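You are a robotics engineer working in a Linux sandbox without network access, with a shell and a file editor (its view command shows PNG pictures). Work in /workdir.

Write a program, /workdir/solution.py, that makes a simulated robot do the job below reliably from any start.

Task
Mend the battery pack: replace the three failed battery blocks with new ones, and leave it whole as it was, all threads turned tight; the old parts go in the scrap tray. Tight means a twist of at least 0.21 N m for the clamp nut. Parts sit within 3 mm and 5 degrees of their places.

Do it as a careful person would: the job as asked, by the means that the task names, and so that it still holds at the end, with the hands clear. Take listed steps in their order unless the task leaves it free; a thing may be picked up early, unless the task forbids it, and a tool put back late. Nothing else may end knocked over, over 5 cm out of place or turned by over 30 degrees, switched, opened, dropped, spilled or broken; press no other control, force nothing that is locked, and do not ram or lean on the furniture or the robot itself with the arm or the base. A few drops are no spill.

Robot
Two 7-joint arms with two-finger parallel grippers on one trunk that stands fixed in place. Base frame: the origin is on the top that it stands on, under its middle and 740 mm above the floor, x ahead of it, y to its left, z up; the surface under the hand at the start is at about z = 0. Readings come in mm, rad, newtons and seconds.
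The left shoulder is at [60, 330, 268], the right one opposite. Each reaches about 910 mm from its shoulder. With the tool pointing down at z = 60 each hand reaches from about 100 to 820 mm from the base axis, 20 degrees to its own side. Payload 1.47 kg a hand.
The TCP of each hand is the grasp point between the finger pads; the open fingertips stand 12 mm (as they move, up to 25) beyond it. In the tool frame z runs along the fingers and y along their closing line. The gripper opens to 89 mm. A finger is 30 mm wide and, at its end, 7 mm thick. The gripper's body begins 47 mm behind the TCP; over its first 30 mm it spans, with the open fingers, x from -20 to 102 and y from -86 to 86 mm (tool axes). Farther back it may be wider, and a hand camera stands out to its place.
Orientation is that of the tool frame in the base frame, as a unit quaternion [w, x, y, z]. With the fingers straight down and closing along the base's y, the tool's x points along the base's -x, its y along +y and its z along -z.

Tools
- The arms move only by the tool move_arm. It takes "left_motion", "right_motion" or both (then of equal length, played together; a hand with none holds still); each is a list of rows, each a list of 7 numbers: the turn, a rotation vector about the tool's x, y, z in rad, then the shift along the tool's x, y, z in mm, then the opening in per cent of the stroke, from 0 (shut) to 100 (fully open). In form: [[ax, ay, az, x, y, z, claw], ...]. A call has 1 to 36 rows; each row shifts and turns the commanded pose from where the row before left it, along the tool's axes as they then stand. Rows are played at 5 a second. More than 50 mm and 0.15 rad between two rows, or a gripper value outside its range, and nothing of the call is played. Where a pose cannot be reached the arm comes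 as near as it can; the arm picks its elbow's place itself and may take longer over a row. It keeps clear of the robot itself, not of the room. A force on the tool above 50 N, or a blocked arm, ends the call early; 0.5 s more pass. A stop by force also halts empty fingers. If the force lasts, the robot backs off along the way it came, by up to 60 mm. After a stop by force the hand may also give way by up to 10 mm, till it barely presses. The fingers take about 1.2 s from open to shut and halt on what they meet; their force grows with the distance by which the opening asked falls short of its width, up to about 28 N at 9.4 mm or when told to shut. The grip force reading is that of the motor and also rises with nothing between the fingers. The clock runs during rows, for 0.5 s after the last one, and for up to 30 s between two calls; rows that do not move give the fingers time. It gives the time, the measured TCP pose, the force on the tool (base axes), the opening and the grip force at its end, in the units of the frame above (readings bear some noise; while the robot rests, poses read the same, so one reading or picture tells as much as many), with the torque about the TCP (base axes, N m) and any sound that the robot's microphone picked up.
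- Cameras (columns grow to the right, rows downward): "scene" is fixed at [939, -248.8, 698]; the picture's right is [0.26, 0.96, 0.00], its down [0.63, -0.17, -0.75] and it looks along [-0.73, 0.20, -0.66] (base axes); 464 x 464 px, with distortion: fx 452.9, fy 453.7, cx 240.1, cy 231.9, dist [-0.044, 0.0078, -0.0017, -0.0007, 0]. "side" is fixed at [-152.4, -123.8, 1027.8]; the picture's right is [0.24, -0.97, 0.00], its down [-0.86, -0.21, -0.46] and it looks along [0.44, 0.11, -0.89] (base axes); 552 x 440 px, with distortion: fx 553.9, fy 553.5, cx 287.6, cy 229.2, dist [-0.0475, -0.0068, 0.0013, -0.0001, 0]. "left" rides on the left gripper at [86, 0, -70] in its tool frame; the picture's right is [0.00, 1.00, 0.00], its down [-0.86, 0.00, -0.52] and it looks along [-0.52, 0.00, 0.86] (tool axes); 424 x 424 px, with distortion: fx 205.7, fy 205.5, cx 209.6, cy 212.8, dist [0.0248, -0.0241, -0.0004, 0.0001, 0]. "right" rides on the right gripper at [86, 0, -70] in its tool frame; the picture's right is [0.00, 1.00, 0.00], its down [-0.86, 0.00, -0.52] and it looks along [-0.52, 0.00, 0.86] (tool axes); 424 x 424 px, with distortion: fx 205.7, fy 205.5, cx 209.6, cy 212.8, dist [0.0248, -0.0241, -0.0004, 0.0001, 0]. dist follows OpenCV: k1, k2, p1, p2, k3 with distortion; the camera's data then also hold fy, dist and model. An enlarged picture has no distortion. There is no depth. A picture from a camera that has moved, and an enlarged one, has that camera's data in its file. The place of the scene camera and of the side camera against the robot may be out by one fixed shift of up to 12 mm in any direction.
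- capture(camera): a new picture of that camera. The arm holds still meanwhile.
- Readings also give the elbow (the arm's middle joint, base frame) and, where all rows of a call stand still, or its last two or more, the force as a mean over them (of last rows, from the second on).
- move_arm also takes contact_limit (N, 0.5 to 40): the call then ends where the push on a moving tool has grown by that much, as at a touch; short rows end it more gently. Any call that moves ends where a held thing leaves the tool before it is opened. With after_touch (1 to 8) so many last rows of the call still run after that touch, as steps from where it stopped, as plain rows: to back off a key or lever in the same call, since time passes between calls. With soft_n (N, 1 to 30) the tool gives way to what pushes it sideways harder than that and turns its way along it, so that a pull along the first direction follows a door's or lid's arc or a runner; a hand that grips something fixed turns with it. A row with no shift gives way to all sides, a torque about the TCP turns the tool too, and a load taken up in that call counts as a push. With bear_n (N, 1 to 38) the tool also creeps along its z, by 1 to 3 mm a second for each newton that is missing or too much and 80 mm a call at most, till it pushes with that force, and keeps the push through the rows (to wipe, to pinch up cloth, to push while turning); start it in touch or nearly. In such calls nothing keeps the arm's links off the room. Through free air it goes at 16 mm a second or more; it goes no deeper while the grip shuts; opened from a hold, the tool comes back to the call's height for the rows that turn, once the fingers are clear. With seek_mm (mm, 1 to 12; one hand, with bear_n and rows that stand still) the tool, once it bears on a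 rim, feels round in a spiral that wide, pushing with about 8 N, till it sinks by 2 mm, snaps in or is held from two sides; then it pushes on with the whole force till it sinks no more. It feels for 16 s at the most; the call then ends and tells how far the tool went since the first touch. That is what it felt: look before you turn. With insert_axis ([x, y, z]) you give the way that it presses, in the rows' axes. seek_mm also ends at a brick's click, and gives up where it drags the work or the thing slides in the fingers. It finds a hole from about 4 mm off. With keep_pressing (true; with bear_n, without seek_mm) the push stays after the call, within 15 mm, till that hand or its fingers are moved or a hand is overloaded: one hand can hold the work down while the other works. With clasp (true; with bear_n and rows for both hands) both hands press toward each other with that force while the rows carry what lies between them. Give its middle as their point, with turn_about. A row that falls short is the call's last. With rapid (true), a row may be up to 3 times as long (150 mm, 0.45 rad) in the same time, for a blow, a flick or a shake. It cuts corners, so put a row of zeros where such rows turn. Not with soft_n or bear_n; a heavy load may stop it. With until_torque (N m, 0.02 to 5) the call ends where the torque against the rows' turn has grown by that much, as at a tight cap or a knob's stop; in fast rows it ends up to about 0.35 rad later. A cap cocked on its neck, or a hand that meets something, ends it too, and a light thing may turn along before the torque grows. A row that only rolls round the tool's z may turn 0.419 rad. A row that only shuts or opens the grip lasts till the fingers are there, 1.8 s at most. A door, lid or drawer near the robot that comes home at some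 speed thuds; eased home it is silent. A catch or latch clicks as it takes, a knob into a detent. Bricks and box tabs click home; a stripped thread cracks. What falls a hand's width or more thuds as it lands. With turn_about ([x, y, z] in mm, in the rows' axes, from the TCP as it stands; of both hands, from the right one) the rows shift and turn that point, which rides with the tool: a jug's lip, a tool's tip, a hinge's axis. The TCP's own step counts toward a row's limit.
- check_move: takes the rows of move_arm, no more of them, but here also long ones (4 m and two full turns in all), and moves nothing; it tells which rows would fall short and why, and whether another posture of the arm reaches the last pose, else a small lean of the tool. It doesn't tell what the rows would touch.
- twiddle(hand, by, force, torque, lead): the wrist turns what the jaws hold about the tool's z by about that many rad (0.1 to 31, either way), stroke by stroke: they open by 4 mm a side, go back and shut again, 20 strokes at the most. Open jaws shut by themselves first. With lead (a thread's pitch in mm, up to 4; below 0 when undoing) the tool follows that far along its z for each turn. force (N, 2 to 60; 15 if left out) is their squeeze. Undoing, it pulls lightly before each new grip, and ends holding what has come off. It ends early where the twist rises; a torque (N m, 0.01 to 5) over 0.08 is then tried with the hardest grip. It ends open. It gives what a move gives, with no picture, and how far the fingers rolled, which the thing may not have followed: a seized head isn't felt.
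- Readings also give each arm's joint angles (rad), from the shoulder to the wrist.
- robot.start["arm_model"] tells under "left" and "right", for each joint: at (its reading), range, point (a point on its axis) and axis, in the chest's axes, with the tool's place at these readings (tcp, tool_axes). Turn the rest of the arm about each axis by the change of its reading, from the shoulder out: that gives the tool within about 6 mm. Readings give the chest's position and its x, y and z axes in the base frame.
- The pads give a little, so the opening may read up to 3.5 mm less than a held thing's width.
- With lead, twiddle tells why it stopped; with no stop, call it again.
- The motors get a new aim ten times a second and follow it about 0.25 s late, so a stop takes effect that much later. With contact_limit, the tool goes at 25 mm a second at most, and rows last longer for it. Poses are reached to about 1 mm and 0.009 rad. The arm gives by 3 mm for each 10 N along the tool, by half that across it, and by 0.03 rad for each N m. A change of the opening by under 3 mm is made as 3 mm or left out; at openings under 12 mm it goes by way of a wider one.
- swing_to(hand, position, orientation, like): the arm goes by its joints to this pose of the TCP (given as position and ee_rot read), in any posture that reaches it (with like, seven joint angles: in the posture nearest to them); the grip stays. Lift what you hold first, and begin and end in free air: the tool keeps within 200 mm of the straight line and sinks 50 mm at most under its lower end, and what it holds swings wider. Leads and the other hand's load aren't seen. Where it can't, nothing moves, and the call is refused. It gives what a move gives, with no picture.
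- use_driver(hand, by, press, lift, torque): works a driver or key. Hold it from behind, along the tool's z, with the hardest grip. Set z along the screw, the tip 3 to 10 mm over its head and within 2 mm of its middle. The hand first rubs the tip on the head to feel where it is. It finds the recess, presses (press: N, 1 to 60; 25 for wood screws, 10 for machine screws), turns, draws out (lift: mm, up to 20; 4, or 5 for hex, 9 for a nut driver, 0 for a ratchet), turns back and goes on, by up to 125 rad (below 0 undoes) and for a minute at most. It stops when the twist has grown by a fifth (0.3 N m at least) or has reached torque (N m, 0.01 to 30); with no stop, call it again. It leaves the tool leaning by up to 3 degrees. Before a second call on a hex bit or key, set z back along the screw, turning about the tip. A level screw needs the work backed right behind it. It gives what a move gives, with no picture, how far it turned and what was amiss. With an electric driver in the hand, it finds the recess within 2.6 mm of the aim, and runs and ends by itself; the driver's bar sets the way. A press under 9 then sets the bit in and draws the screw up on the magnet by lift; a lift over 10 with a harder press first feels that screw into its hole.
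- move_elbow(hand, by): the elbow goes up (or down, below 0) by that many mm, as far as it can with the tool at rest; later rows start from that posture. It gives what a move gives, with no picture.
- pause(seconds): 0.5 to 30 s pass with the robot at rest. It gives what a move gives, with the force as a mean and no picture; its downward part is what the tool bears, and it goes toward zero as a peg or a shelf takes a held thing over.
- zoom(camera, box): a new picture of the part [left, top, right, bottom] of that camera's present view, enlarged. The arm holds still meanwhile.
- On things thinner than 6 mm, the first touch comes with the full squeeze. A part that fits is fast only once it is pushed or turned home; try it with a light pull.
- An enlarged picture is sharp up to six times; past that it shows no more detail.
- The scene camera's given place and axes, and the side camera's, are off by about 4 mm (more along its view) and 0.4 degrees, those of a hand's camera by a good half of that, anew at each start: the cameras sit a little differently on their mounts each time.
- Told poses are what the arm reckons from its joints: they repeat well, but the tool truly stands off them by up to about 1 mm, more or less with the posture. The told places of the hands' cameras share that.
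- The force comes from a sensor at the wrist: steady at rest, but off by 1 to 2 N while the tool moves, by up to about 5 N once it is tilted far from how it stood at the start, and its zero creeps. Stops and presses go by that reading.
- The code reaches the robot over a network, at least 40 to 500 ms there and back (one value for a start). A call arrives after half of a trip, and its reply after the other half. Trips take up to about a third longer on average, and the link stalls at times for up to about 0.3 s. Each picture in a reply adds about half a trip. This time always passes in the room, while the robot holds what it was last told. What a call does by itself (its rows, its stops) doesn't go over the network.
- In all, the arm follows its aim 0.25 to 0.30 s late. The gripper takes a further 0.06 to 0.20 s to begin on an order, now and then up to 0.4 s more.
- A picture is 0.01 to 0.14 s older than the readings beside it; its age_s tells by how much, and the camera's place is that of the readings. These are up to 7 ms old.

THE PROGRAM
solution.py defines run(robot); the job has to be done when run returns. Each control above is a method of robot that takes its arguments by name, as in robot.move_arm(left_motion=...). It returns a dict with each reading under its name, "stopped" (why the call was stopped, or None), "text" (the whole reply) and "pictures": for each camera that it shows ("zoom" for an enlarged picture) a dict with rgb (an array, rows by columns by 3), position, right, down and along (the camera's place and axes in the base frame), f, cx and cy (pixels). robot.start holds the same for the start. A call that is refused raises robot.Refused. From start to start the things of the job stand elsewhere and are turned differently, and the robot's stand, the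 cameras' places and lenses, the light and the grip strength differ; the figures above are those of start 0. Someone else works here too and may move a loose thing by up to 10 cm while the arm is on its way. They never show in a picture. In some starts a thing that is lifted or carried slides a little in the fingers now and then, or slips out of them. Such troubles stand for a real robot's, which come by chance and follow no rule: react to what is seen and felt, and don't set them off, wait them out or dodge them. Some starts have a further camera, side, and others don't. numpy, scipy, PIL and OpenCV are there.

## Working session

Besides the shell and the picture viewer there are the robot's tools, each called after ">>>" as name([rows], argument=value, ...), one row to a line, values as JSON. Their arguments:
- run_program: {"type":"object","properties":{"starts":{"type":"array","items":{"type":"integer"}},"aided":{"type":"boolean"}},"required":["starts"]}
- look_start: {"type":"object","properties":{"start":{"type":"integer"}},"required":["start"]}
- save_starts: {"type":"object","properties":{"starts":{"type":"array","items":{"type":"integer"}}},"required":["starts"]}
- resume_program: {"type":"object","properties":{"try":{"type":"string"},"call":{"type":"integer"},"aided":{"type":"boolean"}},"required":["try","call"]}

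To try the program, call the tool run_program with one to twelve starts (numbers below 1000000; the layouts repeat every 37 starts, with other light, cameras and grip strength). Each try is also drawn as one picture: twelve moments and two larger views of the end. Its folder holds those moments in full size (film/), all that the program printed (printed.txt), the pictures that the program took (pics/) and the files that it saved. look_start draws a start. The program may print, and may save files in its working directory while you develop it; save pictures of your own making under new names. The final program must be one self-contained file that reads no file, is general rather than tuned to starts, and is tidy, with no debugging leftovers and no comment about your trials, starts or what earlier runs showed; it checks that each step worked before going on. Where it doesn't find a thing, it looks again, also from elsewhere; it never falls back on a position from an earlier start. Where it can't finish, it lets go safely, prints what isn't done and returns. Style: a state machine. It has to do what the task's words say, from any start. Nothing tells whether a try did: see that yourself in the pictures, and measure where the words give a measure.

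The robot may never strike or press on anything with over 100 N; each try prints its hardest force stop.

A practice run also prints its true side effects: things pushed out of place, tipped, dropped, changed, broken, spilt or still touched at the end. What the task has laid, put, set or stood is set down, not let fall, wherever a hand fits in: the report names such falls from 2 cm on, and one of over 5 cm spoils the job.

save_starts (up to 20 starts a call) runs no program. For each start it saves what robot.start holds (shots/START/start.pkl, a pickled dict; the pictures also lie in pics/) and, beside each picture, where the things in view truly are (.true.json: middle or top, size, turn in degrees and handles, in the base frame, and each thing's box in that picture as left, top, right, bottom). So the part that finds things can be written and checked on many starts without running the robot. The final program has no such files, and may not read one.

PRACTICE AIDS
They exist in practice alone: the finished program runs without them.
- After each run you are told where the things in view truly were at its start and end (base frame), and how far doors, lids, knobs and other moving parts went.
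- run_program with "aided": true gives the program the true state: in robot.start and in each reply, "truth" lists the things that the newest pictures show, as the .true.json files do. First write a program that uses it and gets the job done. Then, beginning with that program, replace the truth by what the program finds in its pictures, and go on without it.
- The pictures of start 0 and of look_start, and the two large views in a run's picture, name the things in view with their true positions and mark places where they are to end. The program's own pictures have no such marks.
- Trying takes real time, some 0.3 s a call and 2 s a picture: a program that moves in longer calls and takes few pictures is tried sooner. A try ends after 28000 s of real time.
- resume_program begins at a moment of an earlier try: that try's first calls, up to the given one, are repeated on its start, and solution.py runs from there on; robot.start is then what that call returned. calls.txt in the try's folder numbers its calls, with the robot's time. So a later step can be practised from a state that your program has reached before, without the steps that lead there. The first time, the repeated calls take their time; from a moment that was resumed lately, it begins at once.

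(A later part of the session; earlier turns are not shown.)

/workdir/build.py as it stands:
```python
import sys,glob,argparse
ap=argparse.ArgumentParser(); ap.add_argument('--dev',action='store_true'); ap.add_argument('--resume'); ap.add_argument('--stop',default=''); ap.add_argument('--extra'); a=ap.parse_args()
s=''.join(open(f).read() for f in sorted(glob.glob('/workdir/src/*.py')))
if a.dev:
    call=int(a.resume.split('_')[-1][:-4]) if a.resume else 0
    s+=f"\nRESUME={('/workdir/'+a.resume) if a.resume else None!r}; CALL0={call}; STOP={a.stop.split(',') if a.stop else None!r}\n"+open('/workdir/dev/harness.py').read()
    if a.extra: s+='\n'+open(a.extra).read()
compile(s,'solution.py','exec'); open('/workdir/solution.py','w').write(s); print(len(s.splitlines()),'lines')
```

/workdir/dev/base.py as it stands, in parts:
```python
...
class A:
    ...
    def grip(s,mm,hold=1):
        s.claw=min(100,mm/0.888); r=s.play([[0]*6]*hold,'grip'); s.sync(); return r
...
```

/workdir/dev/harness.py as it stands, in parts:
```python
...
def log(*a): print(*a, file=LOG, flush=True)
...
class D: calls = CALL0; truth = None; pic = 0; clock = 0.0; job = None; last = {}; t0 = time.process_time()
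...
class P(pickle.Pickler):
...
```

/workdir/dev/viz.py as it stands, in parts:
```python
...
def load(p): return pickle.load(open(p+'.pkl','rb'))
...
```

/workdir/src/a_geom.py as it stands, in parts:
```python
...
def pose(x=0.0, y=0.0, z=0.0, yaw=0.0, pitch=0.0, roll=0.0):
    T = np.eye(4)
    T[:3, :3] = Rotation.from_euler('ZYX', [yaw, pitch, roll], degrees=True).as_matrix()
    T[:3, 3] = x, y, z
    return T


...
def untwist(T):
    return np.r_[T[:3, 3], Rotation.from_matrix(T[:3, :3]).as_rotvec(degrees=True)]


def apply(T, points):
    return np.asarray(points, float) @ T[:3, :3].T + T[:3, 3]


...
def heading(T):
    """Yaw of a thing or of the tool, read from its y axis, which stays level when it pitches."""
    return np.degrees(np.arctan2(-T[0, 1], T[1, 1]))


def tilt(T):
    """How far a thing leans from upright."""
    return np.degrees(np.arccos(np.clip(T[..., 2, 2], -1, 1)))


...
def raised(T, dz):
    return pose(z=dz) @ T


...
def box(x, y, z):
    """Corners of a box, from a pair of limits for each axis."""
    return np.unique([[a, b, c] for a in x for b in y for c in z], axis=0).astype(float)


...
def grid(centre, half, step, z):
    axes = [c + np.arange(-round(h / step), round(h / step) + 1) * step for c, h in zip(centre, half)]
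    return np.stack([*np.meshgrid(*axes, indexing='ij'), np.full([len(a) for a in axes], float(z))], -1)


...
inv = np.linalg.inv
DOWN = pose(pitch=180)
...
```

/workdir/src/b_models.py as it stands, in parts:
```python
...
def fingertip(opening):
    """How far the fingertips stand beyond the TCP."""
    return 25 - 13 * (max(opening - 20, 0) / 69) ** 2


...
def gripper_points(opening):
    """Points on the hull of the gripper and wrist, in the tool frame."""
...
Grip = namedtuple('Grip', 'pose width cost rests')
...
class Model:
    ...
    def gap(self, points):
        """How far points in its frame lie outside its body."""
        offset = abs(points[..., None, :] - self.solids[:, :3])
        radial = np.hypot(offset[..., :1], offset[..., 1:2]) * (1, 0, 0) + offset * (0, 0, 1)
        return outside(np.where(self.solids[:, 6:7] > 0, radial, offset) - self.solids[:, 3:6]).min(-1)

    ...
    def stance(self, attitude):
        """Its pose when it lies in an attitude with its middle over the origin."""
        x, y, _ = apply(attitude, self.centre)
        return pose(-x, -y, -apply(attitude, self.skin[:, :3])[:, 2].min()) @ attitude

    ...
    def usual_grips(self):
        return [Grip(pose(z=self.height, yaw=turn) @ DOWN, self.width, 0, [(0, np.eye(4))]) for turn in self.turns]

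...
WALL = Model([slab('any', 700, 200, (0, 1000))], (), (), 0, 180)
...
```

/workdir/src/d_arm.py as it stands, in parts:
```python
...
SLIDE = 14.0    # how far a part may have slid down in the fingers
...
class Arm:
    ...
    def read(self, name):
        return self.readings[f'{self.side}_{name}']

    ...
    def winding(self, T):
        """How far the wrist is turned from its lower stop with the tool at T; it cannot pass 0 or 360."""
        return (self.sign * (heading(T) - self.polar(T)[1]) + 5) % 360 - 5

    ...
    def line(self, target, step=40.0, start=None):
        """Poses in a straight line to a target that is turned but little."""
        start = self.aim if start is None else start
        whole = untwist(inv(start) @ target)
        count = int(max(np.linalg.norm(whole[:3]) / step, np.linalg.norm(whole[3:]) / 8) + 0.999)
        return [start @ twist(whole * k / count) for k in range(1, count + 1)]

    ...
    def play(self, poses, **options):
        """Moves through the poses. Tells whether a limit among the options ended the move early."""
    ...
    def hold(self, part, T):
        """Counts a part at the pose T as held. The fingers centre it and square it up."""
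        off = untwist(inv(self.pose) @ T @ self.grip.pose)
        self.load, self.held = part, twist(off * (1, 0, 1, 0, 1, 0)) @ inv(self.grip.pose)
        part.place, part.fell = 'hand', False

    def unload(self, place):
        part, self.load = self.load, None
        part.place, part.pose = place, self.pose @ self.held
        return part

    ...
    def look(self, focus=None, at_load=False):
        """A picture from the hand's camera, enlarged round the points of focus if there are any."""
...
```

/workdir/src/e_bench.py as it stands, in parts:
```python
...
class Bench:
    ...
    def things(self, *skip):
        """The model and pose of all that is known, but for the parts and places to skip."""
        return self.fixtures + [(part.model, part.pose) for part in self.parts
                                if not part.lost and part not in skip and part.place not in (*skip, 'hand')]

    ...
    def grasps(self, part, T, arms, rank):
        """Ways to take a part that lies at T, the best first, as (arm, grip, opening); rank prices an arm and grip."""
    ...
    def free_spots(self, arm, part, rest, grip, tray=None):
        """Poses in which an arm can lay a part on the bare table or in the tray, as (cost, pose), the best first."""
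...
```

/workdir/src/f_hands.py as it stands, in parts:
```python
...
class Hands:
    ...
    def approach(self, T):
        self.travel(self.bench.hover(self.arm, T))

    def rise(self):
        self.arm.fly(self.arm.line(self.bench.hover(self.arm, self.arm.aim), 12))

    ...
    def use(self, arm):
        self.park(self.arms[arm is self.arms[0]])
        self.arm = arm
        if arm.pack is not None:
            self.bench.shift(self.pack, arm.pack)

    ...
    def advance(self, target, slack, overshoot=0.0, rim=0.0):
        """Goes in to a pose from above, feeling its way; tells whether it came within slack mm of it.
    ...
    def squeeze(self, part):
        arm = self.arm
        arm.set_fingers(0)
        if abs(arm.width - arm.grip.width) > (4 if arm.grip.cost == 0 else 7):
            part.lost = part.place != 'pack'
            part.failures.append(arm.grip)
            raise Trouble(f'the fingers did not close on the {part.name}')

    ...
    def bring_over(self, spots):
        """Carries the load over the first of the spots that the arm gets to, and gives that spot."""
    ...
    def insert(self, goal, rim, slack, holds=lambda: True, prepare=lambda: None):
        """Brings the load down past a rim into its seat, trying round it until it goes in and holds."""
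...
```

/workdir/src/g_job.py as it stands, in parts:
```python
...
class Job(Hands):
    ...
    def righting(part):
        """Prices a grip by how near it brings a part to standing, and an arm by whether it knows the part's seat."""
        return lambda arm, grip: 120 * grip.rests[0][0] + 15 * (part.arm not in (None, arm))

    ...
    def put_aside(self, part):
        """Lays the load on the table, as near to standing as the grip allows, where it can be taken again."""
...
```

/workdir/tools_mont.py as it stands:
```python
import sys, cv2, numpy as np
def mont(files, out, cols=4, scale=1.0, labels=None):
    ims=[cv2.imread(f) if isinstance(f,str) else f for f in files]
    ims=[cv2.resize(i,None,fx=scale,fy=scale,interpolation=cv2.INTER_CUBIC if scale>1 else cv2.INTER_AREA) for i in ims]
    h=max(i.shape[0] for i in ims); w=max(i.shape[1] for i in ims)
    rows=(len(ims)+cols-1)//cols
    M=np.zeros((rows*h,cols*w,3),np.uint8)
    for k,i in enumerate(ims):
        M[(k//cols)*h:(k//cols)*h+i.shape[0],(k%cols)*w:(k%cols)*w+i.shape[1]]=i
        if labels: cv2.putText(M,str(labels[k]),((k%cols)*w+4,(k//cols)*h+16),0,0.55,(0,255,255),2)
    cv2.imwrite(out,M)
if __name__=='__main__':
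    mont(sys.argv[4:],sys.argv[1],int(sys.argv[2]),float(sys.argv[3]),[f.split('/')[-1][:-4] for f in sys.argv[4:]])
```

```bash
cd /workdir && tail -32 runs/029_start47/log.txt | head -16 | cut -c1-220; cat > dev/x9.py <<'EOF'
def experiment(job):
    R = D.robot
    def truth(part, u=None):
        job.arm.look(None)
        t = [t for t in D.truth if t['name'] == part.name]
        if not t: R.capture(camera='scene'); t = [t for t in D.truth if t['name'] == part.name]
        t = t[0]; log('TRUE', part.name, t['centre'], t['yaw'], t.get('tilt'))
        Ts = [pose(*t['centre'], t['yaw']) @ pose(roll=k * (t.get('tilt') or 0)) @ pose(*-part.model.centre) for k in (1, -1)]
        part.pose = max(Ts, key=lambda T: -T[:3, 2] @ u); part.place = 'astray'; part.lost = False
        return tilt(part.pose)
    def cycle(part, grips, width, roll, slide, extra=3.4):
        arm = job.arm
        g = min(grips, key=lambda g: abs(arm.winding(part.pose @ g) - 180))
        rests = [(0.5, part.model.stance(pose(roll=k * roll))) for k in (1, -1)]
        rests = [(s, T) for s, T in rests if (T @ g)[2, 2] < -0.5]
        arm.grip = Grip(g, width, 20, rests[:1]); arm.opening = width + 12
        tool = part.pose @ g
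        job.approach(tool); job.advance(tool, 2.5); job.squeeze(part); arm.hold(part, part.pose); job.rise()
        spot = job.bring_over(s for _, s in job.bench.free_spots(arm, part, rests[0][1], inv(arm.held)))
        goal = spot @ inv(arm.held)
        job.advance(goal, SLIDE, overshoot=6)
        low = apply(arm.pose, gripper_points(width))[:, 2].min()
        log(f'TOUCH above {(arm.pose - goal)[2, 3]:.1f} finger {low:.1f} lean {180 - tilt(arm.pose):.0f} F {arm.read("ft_force")}')
        away = -arm.aim[:3, 2] * (1, 1, 0); away /= np.linalg.norm(away)
        arm.unload('astray')
        arm.opening = width + extra
        arm.play([pose(*(extra * 0.32 * away + (0, 0, extra * 0.39 + 0.3))) @ arm.aim] * 3)
        arm.play(arm.line(pose(*(slide * away)) @ arm.aim, 2))
        job.rise()
        return away
    def series(part, u, trials):
        half = part.model.half[1]
        a = truth(part, u)
        for depth, roll, slide, extra in trials:
            for k in range(2):
                if a < 20:
                    log('TIP')
                    grips = [pose(z=part.model.height + 3, yaw=k) @ DOWN for k in (0, 180)]
                    a = truth(part, -cycle(part, grips, part.model.width, 56, 25, 8))
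            if a < 20: return
            up = np.sign(part.pose[2, 1])
            grips = [pose(0, up * (half - depth + fingertip(24)), 12) @ pose(roll=90 * up) @ pose(yaw=k) for k in (0, 180)]
            log(f'RIGHT depth {depth} roll {roll} slide {slide} extra {extra}')
            a = truth(part, cycle(part, grips, 24, roll, slide, extra))
    c = job.clamp; u = -c.pose[:3, 2] * (1, 1, 0); job.use(job.arms[1])
    series(c, u, ((9, 40, 14, 3.4), (11, 40, 14, 3.4), (13, 40, 14, 3.4), (11, 36, 14, 3.4), (11, 40, 22, 3.4)))
    bar = job.bus_bars[1]; arm = job.arms[0]; job.use(arm); arm.grip = bar.model.usual_grips[0]
    arm.grip = min(bar.model.usual_grips, key=lambda g: abs(arm.winding(bar.pose @ g.pose) - 180)); arm.opening = 26
    job.approach(bar.pose @ arm.grip.pose); job.advance(bar.pose @ arm.grip.pose, 2.5); job.squeeze(bar); arm.hold(bar, bar.pose)
    arm.play(arm.line(raised(arm.aim, 16), 4)); job.rise(); job.put_aside(bar)
    series(bar, bar.pose[:3, 1], ((6, 40, 14, 3.4), (8, 40, 14, 3.4), (10, 40, 14, 3.4), (8, 36, 14, 3.4), (8, 40, 22, 3.4)))
EOF
python build.py --dev --resume runs/026_start47/state_230.pkl --extra dev/x9.py
```

```text
   FIT close_in/sight v8 BLACK_BAR q0.29 d[-1.81 -8.04 -0.    0.   -0.   -4.44] err[ 7.33 -0.92 -0.  ] dyaw-4.4 tilt0  
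   FIT close_in/sight v8 BLACK_BAR q0.19 d[-6.87 -1.25 -0.    0.   -0.    3.33] err[ 2.34 11.73 -0.  ] dyaw3.2 tilt0  
   LIKE close_in/sight v[8] BLACK_BAR at[327.29 -60.12  84.  ] tilt0 match0.93 gain0.06 err[-0.71  0.88 -0.  ] dyaw0.0 tilt0
269 492.5 l POSTURE move_elbow can_go/route p[327.0, -118.0, 99.9] j[ 28.  23.  34. 114. -17.  48. -19.] e[181.8, 233.0, 522.0]
271 493.7 l POSTURE move_elbow travel/route p[327.3, -117.8, 99.6] j[ 45.  20.  16. 115.  -7.  47. -26.] e[155.1, 217.0, 526.9]
272 499.1 l travel/fly n20  p[194.6, 69.9, 110.2] y-120.3 j114 F[-0.6 -0.5 -0.1] T-0.01 w0.0
   BRING_OVER [195.  70.   0.  60.] tilt 0
273 502.8 l set_down/advance n10 [4] p[193.7, 71.0, 31.6] y-119.7 j118 F[-0.3 -0.7 -0.5] T0.0 w0.0
Traceback (most recent call last):
  File "solution.py", line 1962, in run
    if 'experiment' in globals(): experiment(job)
                                  ~~~~~~~~~~^^^^^
  File "solution.py", line 1997, in experiment
    job.lift_bar(bar); job.put_aside(bar)
                       ~~~~~~~~~~~~~^^^^^
  File "solution.py", line 1949, in g
2018 lines
```

>>> resume_program(try="026_start47", call=230, aided=true)

```text
start 47: the program ran to its end; ended at 428 s after 5 calls; force stops 0; side effects: bp clamp is still touched; picture: runs/030_start47/film.png
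truly, at the start (base frame, mm): battery block middle [133.0, 215.0, 33.0], turned 156.0 degrees; battery block middle [365.0, 3.0, 39.0], turned -90.0 degrees; battery block middle [206.0, -62.0, 33.0], turned 153.0 degrees; battery block middle [365.0, -81.0, 39.0], turned -90.0 degrees; battery block middle [365.0, -123.0, 39.0], turned -90.0 degrees; battery block middle [360.0, 253.0, 33.0], turned -24.0 degrees; clamp bar middle [365.0, -60.0, 80.0], turned -90.0 degrees; red bus bar middle [403.0, -60.0, 84.0], turned -90.0 degrees; black bus bar middle [327.0, -60.0, 84.0], turned -90.0 degrees; clamp nut middle [365.0, 80.0, 91.0], turned -90.0 degrees; clamp nut middle [365.0, -200.0, 91.0], turned -90.0 degrees; failed battery block middle [365.0, 45.0, 39.0], turned -90.0 degrees; failed battery block middle [365.0, -39.0, 39.0], turned -90.0 degrees; failed battery block middle [365.0, -165.0, 39.0], turned -90.0 degrees; scrap tray top [345.0, -390.0, 4.0], turned -90.0 degrees; leaflet middle [538.0, 32.0, 133.0], turned -89.0 degrees
truly, at the end (base frame, mm): battery block middle [133.0, 215.0, 33.0], turned 156.0 degrees; battery block middle [365.0, 2.0, 39.0], turned -90.0 degrees; battery block middle [206.0, -62.0, 33.0], turned 153.0 degrees; battery block middle [366.0, -82.0, 39.0], turned -90.0 degrees; battery block middle [366.0, -124.0, 39.0], turned -90.0 degrees; battery block middle [360.0, 253.0, 33.0], turned -24.0 degrees; clamp bar middle [227.0, -542.0, 104.0], turned -19.0 degrees; red bus bar middle [404.0, -61.0, 86.0], turned -90.0 degrees; black bus bar middle [328.0, -61.0, 84.0], turned -90.0 degrees; clamp nut middle [103.0, -131.0, 15.0], turned 7.0 degrees; clamp nut middle [559.0, -353.0, 15.0], turned 83.0 degrees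; failed battery block middle [365.0, 44.0, 39.0], turned -90.0 degrees; failed battery block middle [366.0, -40.0, 39.0], turned -90.0 degrees; failed battery block middle [366.0, -166.0, 39.0], turned -90.0 degrees; scrap tray top [345.0, -390.0, 4.0], turned -90.0 degrees; scrap tray middle [345.0, -390.0, 20.0], turned -90.0 degrees
^^^^^^^^^^^^^^
  File "solution.py", line 2011, in series
    a = truth(part, cycle(part, grips, 24, roll, slide, extra))
                    ~~~~~^^^^^^^^^^^^^^^^^^^^^^^^^^^^^^^^^^^^^
  File "solution.py", line 1986, in cycle
    spot = job.bring_over(s for _, s in job.bench.free_spots(arm, part, rests[0][1], inv(arm.held)))
  File "solution.py", line 1919, in w
    r = f(*a, **k); log('   ' + name.upper(), note(r, *a)); return r
  File "solution.py", line 1331, in bring_over
    raise Trouble(f'there is no room for the {arm.load.name}')
<run_path>.Trouble: there is no room for the clamp bar

clock 428 calls 235
```

```bash
cd /workdir && grep  'TRUE\|TIP\|RIGHT\|TOUCH\|swing\|Error\|TROUBLE\|heard\|BRING\|check\|leant' runs/030_start47/log.txt | cut -c1-170
```

```text
TRUE clamp bar [226.0, -542.0, 9.0] -19.0 104
RIGHT depth 9 roll 40 slide 14 extra 3.4
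```

```bash
cd /workdir && cat dev/lab.py | head -60; cat dev/fv.py; cat runs/030_start47/log.txt | head -12 | cut -c1-200
```

```text
import sys; sys.path.insert(0,'/workdir/dev')
from fv import *
ims=[]
for n in range(5,28):
    v=view('023_start4',n)
    if v.camera[0,3]>300: continue
    ys=np.arange(100,-100,-0.2); zs=np.arange(30,-6,-0.2)
    P=np.stack(np.broadcast_arrays(365-59,-60+ys[None,:],zs[:,None]),-1)
    px=v.project(P)[0]
    im=cv2.remap(v.rgb,px[...,0].astype(np.float32),px[...,1].astype(np.float32),cv2.INTER_CUBIC).clip(0,255).astype(np.uint8)
    ims.append(im)
print(len(ims)); cv2.imwrite('tmp/m.png',np.vstack(ims)[...,::-1])
"""offline: reload views / fits of a run"""
import sys,pickle,glob
sys.path.insert(0,'/workdir'); sys.path.insert(0,'/workdir/dev')
from viz import *
def view(run,n):
    d=pickle.load(open(f'/workdir/runs/{run}/v/{n:03d}.pkl','rb')); p=dict(d['pic']); p['rgb']=cv2.imdecode(p['png'],1)
    v=View(p,d['mount'],d['cover']); v.d=d; return v
def fits(run): return pickle.load(open(f'/workdir/runs/{run}/fits.pkl','rb'))
def show(v,model,T,s=2,span=1):
    im=draw(v,[],s); e=find_edges(v,v.camera,model,T,span)
    px=v.project(apply(T,e[:,:3]))[0]; size=np.linalg.norm(e[:,5:7],axis=1); miss=((px-e[:,3:5])*e[:,5:7]).sum(1)
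    ok=(e[:,7]>0)&(abs(miss)<0.5+0.6*size)
    for p,o in zip(px,ok): cv2.circle(im,tuple((((p+0.5)*s-0.5)*16).astype(int)),20,(255,255,0) if o else (255,0,255),-1,cv2.LINE_AA,4)
    return im
if __name__=='__main__':
    ims=[];lab=[]
    for a in sys.argv[3:]:
        run,ns=a.split(':')
        for n in map(int,ns.split(',')):
            v=view(run,n); F=[f for f in fits(run) if f['views']==[n]]
            if F:
                f=F[0]; ims.append(show(v,globals()[f['model']],f['result'],float(sys.argv[2]))); lab.append(f"{run} v{n} q{f['q']:.2f}")
            else: ims.append(draw(v,[],float(sys.argv[2]))); lab.append(f'{run} v{n}')
    mont(ims,'/workdir/tmp/m.png',int(sys.argv[1]),1,lab)
TRUE clamp bar [226.0, -542.0, 9.0] -19.0 104
RIGHT depth 9 roll 40 slide 14 extra 3.4
232 420.6 r travel/fly n25  p[234.1, -518.3, 110.2] y161.3 j10 F[0.5 0.  0. ] T-0.04 w36.8
233 424.3 r cycle/advance n10 [4] p[227.4, -536.0, 34.3] y161.0 j18 F[0.7 0.1 0.1] T-0.03 w36.8
234 425.7 r squeeze/set_fingers n1  p[227.8, -535.1, 34.8] y161.1 j19 F[ 0.5 -0.   0.7] T-0.02 w24.1
235 427.9 r rise/fly n8  p[227.8, -535.8, 130.2] y161.1 j6 F[ 0.5  0.1 -1.6] T-0.04 w24.1
Traceback (most recent call last):
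  File "solution.py", line 1962, in run
    if 'experiment' in globals(): experiment(job)
                                  ~~~~~~~~~~^^^^^
  File "solution.py", line 2013, in experiment
    series(c, u, ((9, 40, 14, 3.4), (11, 40, 14, 3.4), (13, 40, 14, 3.4), (11, 36, 14, 3.4), (11, 40, 22, 3.4)))
```

```bash
cd /workdir && python dev/fv.py 2 2 029_start47:8 && sed -n '/lift_bar/,$p' runs/029_start47/log.txt | head; grep -B6 'FIT close_in/sight v8' runs/029_start47/log.txt | head -8 | cut -c1-200
```

```text
    job.lift_bar(bar); job.put_aside(bar)
                       ~~~~~~~~~~~~~^^^^^
  File "solution.py", line 1949, in g
    try: return f(s, subject)
                ~^^^^^^^^^^^^
  File "solution.py", line 1719, in put_aside
    self.set_down(spot, 'table')
    ~~~~~~~~~~~~~^^^^^^^^^^^^^^^
  File "solution.py", line 1344, in set_down
    self.let_go(*((place, levelled(arm.pose @ arm.held, spot[2, 3])) if arm.grip.cost == 0 else ('astray',)))
STROKE h0 3 fwd 25 up 22
TRUE clamp bar [212.0, -593.0, 9.0] -19.0 104
264 483.3 r rest/fly n12  p[330.1, -499.7, 380.7] y-167.1 j-45 F[ 0.1  0.2 -0.2] T0.0 w56.0
265 485.0 l POSTURE move_elbow can_go/route p[331.6, 498.8, 380.2] j[  -8.  -31.  -16.  119.   -8.   91. -111.] e[-49.9, 328.0, 544.8]
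   GRIP left black bus bar pack cost0 width16.0 open36 steps0 tool[327.29 -60.12 100.5   90.05] lean0 wind146
267 490.9 l travel/fly n22  p[327.4, -117.7, 99.9] y89.8 j-15 F[-0.3 -1.1 -0.2] T-0.01 w36.0
   FIT close_in/sight v8 BLACK_BAR q0.29 d[-1.81 -8.04 -0.    0.   -0.   -4.44] err[ 7.33 -0.92 -0.  ] dyaw-4.4 tilt0  
   FIT close_in/sight v8 BLACK_BAR q0.19 d[-6.87 -1.25 -0.    0.   -0.    3.33] err[ 2.34 11.73 -0.  ] dyaw3.2 tilt0  
```

View /workdir/tmp/m.png

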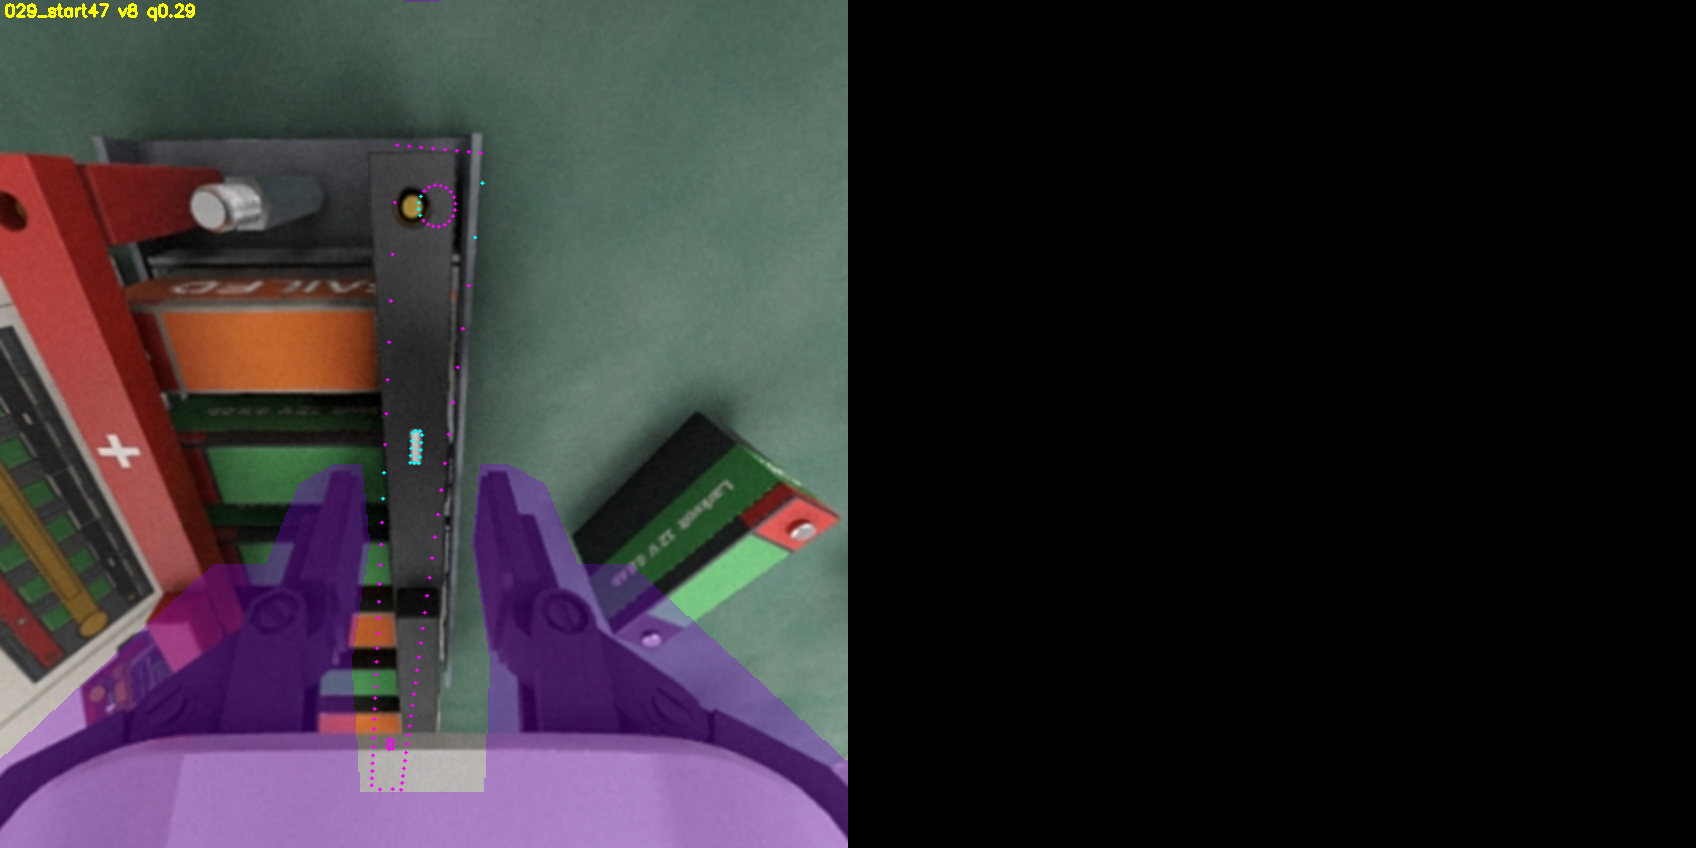

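```bash
cd /workdir && cat dev/viz.py | head -30; cat > dev/st.py <<'EOF'
"""offline: load a pickled job state with the current source"""
import sys,glob,pickle,types
src=''.join(open(f).read() for f in sorted(glob.glob('/workdir/src/*.py')))
M=types.ModuleType('m'); exec(compile(src,'src','exec'),M.__dict__); globals().update({k:v for k,v in M.__dict__.items() if not k.startswith('__')})
np.set_printoptions(precision=2,suppress=True,linewidth=200)
class U(pickle.Unpickler):
    def persistent_load(s,k): return None if k=='robot' else getattr(M,k)
def state(run,call):
    job=U(open(f'/workdir/runs/{run}/state_{call}.pkl','rb')).load()
    for arm in job.arms:
        for k,v in dict(barred=[],popped=False).items(): arm.__dict__.setdefault(k,v)
    if len(job.bench.fixtures)==4:
        job.bench.fixtures[3:3]=[(WALL,pose(350,side*(max(side*edge,540)+120+WALL.half[1]))) for side,edge in zip((-1,1),job.bench.top[:,1])]
    return job
def yawp(T): return np.r_[T[:3,3],heading(T)]
def plan(job,extra=(),name='/workdir/tmp/m.png'):
    b=job.bench; P=grid((350,0),(350,650),1.25,0)
    im=cv2.resize(np.clip(b.bare*4,0,120).astype(np.uint8),P.shape[1::-1]); im=cv2.cvtColor(im,cv2.COLOR_GRAY2BGR)
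    im[np.min([gap(P+(0,0,z),b.things()) for z in (3,10,45,150)],0)<0]=(0,128,255)
    for pts,col in extra:
        for p in pts: cv2.circle(im,(int((p[1]+650)/1.25),int(p[0]/1.25)),1,col,-1)
    cv2.imwrite(name,im)
EOF
cat > dev/t8.py <<'EOF'
import sys; sys.path.insert(0,'/workdir/dev')
from st import *
import time
job=state('026_start47',230); c=job.clamp
for arm in job.arms:
  for k in (0,180):
    up=np.sign(c.pose[2,1]); g=pose(0,up*(10-9+fingertip(24)),12)@pose(roll=90*up)@pose(yaw=k)
    rest=[T for T in (c.model.stance(pose(roll=s*40)) for s in (1,-1)) if (T@g)[2,2]<-0.5][0]
    t=time.time(); S=list(job.bench.free_spots(arm,c,rest,g))
    print(arm.side,k,len(S),round(time.time()-t,1),[(round(a),*yawp(T).round()[[0,1,3]].tolist(),round(arm.winding(T@g))) for a,T in S[:6]])
plan(job,[(apply(T,box((-150,150),(0,0),(0,0))),(0,255,0)) for a,T in S])
for i,(cost,key,arm,grip) in zip(range(0),[]): pass
for arm,grip,op in islice(job.bench.grasps(c,c.pose,job.arms,job.righting(c)),8): print(arm.side,round(grip.cost),grip.width,op,untwist(inv(c.pose)@c.pose@grip.pose)[:3],grip.rests[0][0])
print([(round(g.cost),round(g.width),g.pose[:3,3].round(1).tolist(),g.pose[:3,2].round(2).tolist(),[r[0] for r in g.rests]) for g in c.model.other_grips if abs(g.pose[2,1])>0.9 and abs(g.pose[0,3])<1 and g.pose[1,2]>0.99])
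EOF
python dev/t8.py
```

```text
import sys,pickle,glob
sys.path.insert(0,'/workdir')
import numpy as np, cv2
np.set_printoptions(precision=2,suppress=True,linewidth=200)
from tools_mont import mont
G={}
for f in sorted(glob.glob('/workdir/src/[a-c]_*.py')): exec(compile(open(f).read(),f,'exec'),globals())
def load(p): return pickle.load(open(p+'.pkl','rb'))
def toolof(pic,h):
    q=pic['last'][h+'_ee_rot']; T=np.eye(4); T[:3,:3]=Rotation.from_quat([*q[1:],q[0]]).as_matrix(); T[:3,3]=pic['last'][h+'_position']; return T
def mkview(pic,h,mount=np.eye(4)):
    T=toolof(pic,h); return View(pic,mount,[apply(T,s) for s in gripper_solids(pic['last'][h+'_width'])])
def draw(view,items,s=2,camera=None,edges=None):
    im=cv2.resize(view.rgb[:,:,::-1].astype(np.uint8),None,fx=s,fy=s,interpolation=cv2.INTER_CUBIC)
    m=cv2.resize(view.open,None,fx=s,fy=s,interpolation=cv2.INTER_NEAREST)<0.5
    im[m]=(im[m]*0.7+np.array([70,0,40])).astype(np.uint8)
    for model,T in items:
        for ch,p in model.marks:
            uv=(view.project(apply(T,p),camera)[0].clip(-3000,3000)+0.5)*s-0.5
            cv2.polylines(im,[cv2.convexHull((uv*16).astype(np.int32))],True,(255,255,0),1,cv2.LINE_AA,4)
    if edges is not None:
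        for e in edges: cv2.circle(im,tuple((((e[3:5]+0.5)*s-0.5)*16).astype(int)),16,(255,0,255),-1,cv2.LINE_AA,4)
    return im
left 0 0 0.7 []
left 180 0 0.8 []
right 0 0 0.8 []
right 180 0 0.7 []
right 54 8.000000000000002 28.0 [121.71 -29.22   4.  ] 0.5
right 36 24.0 27.4 [ 60.   -25.96  12.  ] 0.5
right 36 24.0 27.4 [ 60.   -25.96  12.  ] 0.5
right 32 24.0 27.4 [-17.08 -28.99  12.  ] 0.5
right 34 24.0 27.4 [-17.08 -28.99  12.  ] 0.5
right 28 24.0 30.0 [  4.58 -29.25  12.  ] 0.5
right 31 24.0 30.0 [  4.58 -29.25  12.  ] 0.5
right 48 24.0 30.0 [-54.42 -28.74  12.  ] 0.5
[(20, 24, [-0.0, -26.0, 12.0], [0.0, 1.0, -0.0], [0.5, 1, 1.5]), (16, 24, [-0.0, -20.0, 12.0], [0.0, 1.0, -0.0], [0.5, 1, 1.5]), (15, 24, [-0.0, -14.0, 12.0], [0.0, 1.0, -0.0], [0.5]), (19, 24, [0.0, -26.0, 12.0], [0.0, 1.0, 0.0], [0.5, 1, 1.5]), (16, 24, [0.0, -20.0, 12.0], [0.0, 1.0, 0.0], [0.5, 1, 1.5]), (15, 24, [0.0, -14.0, 12.0], [0.0, 1.0, 0.0], [0.5])]
```

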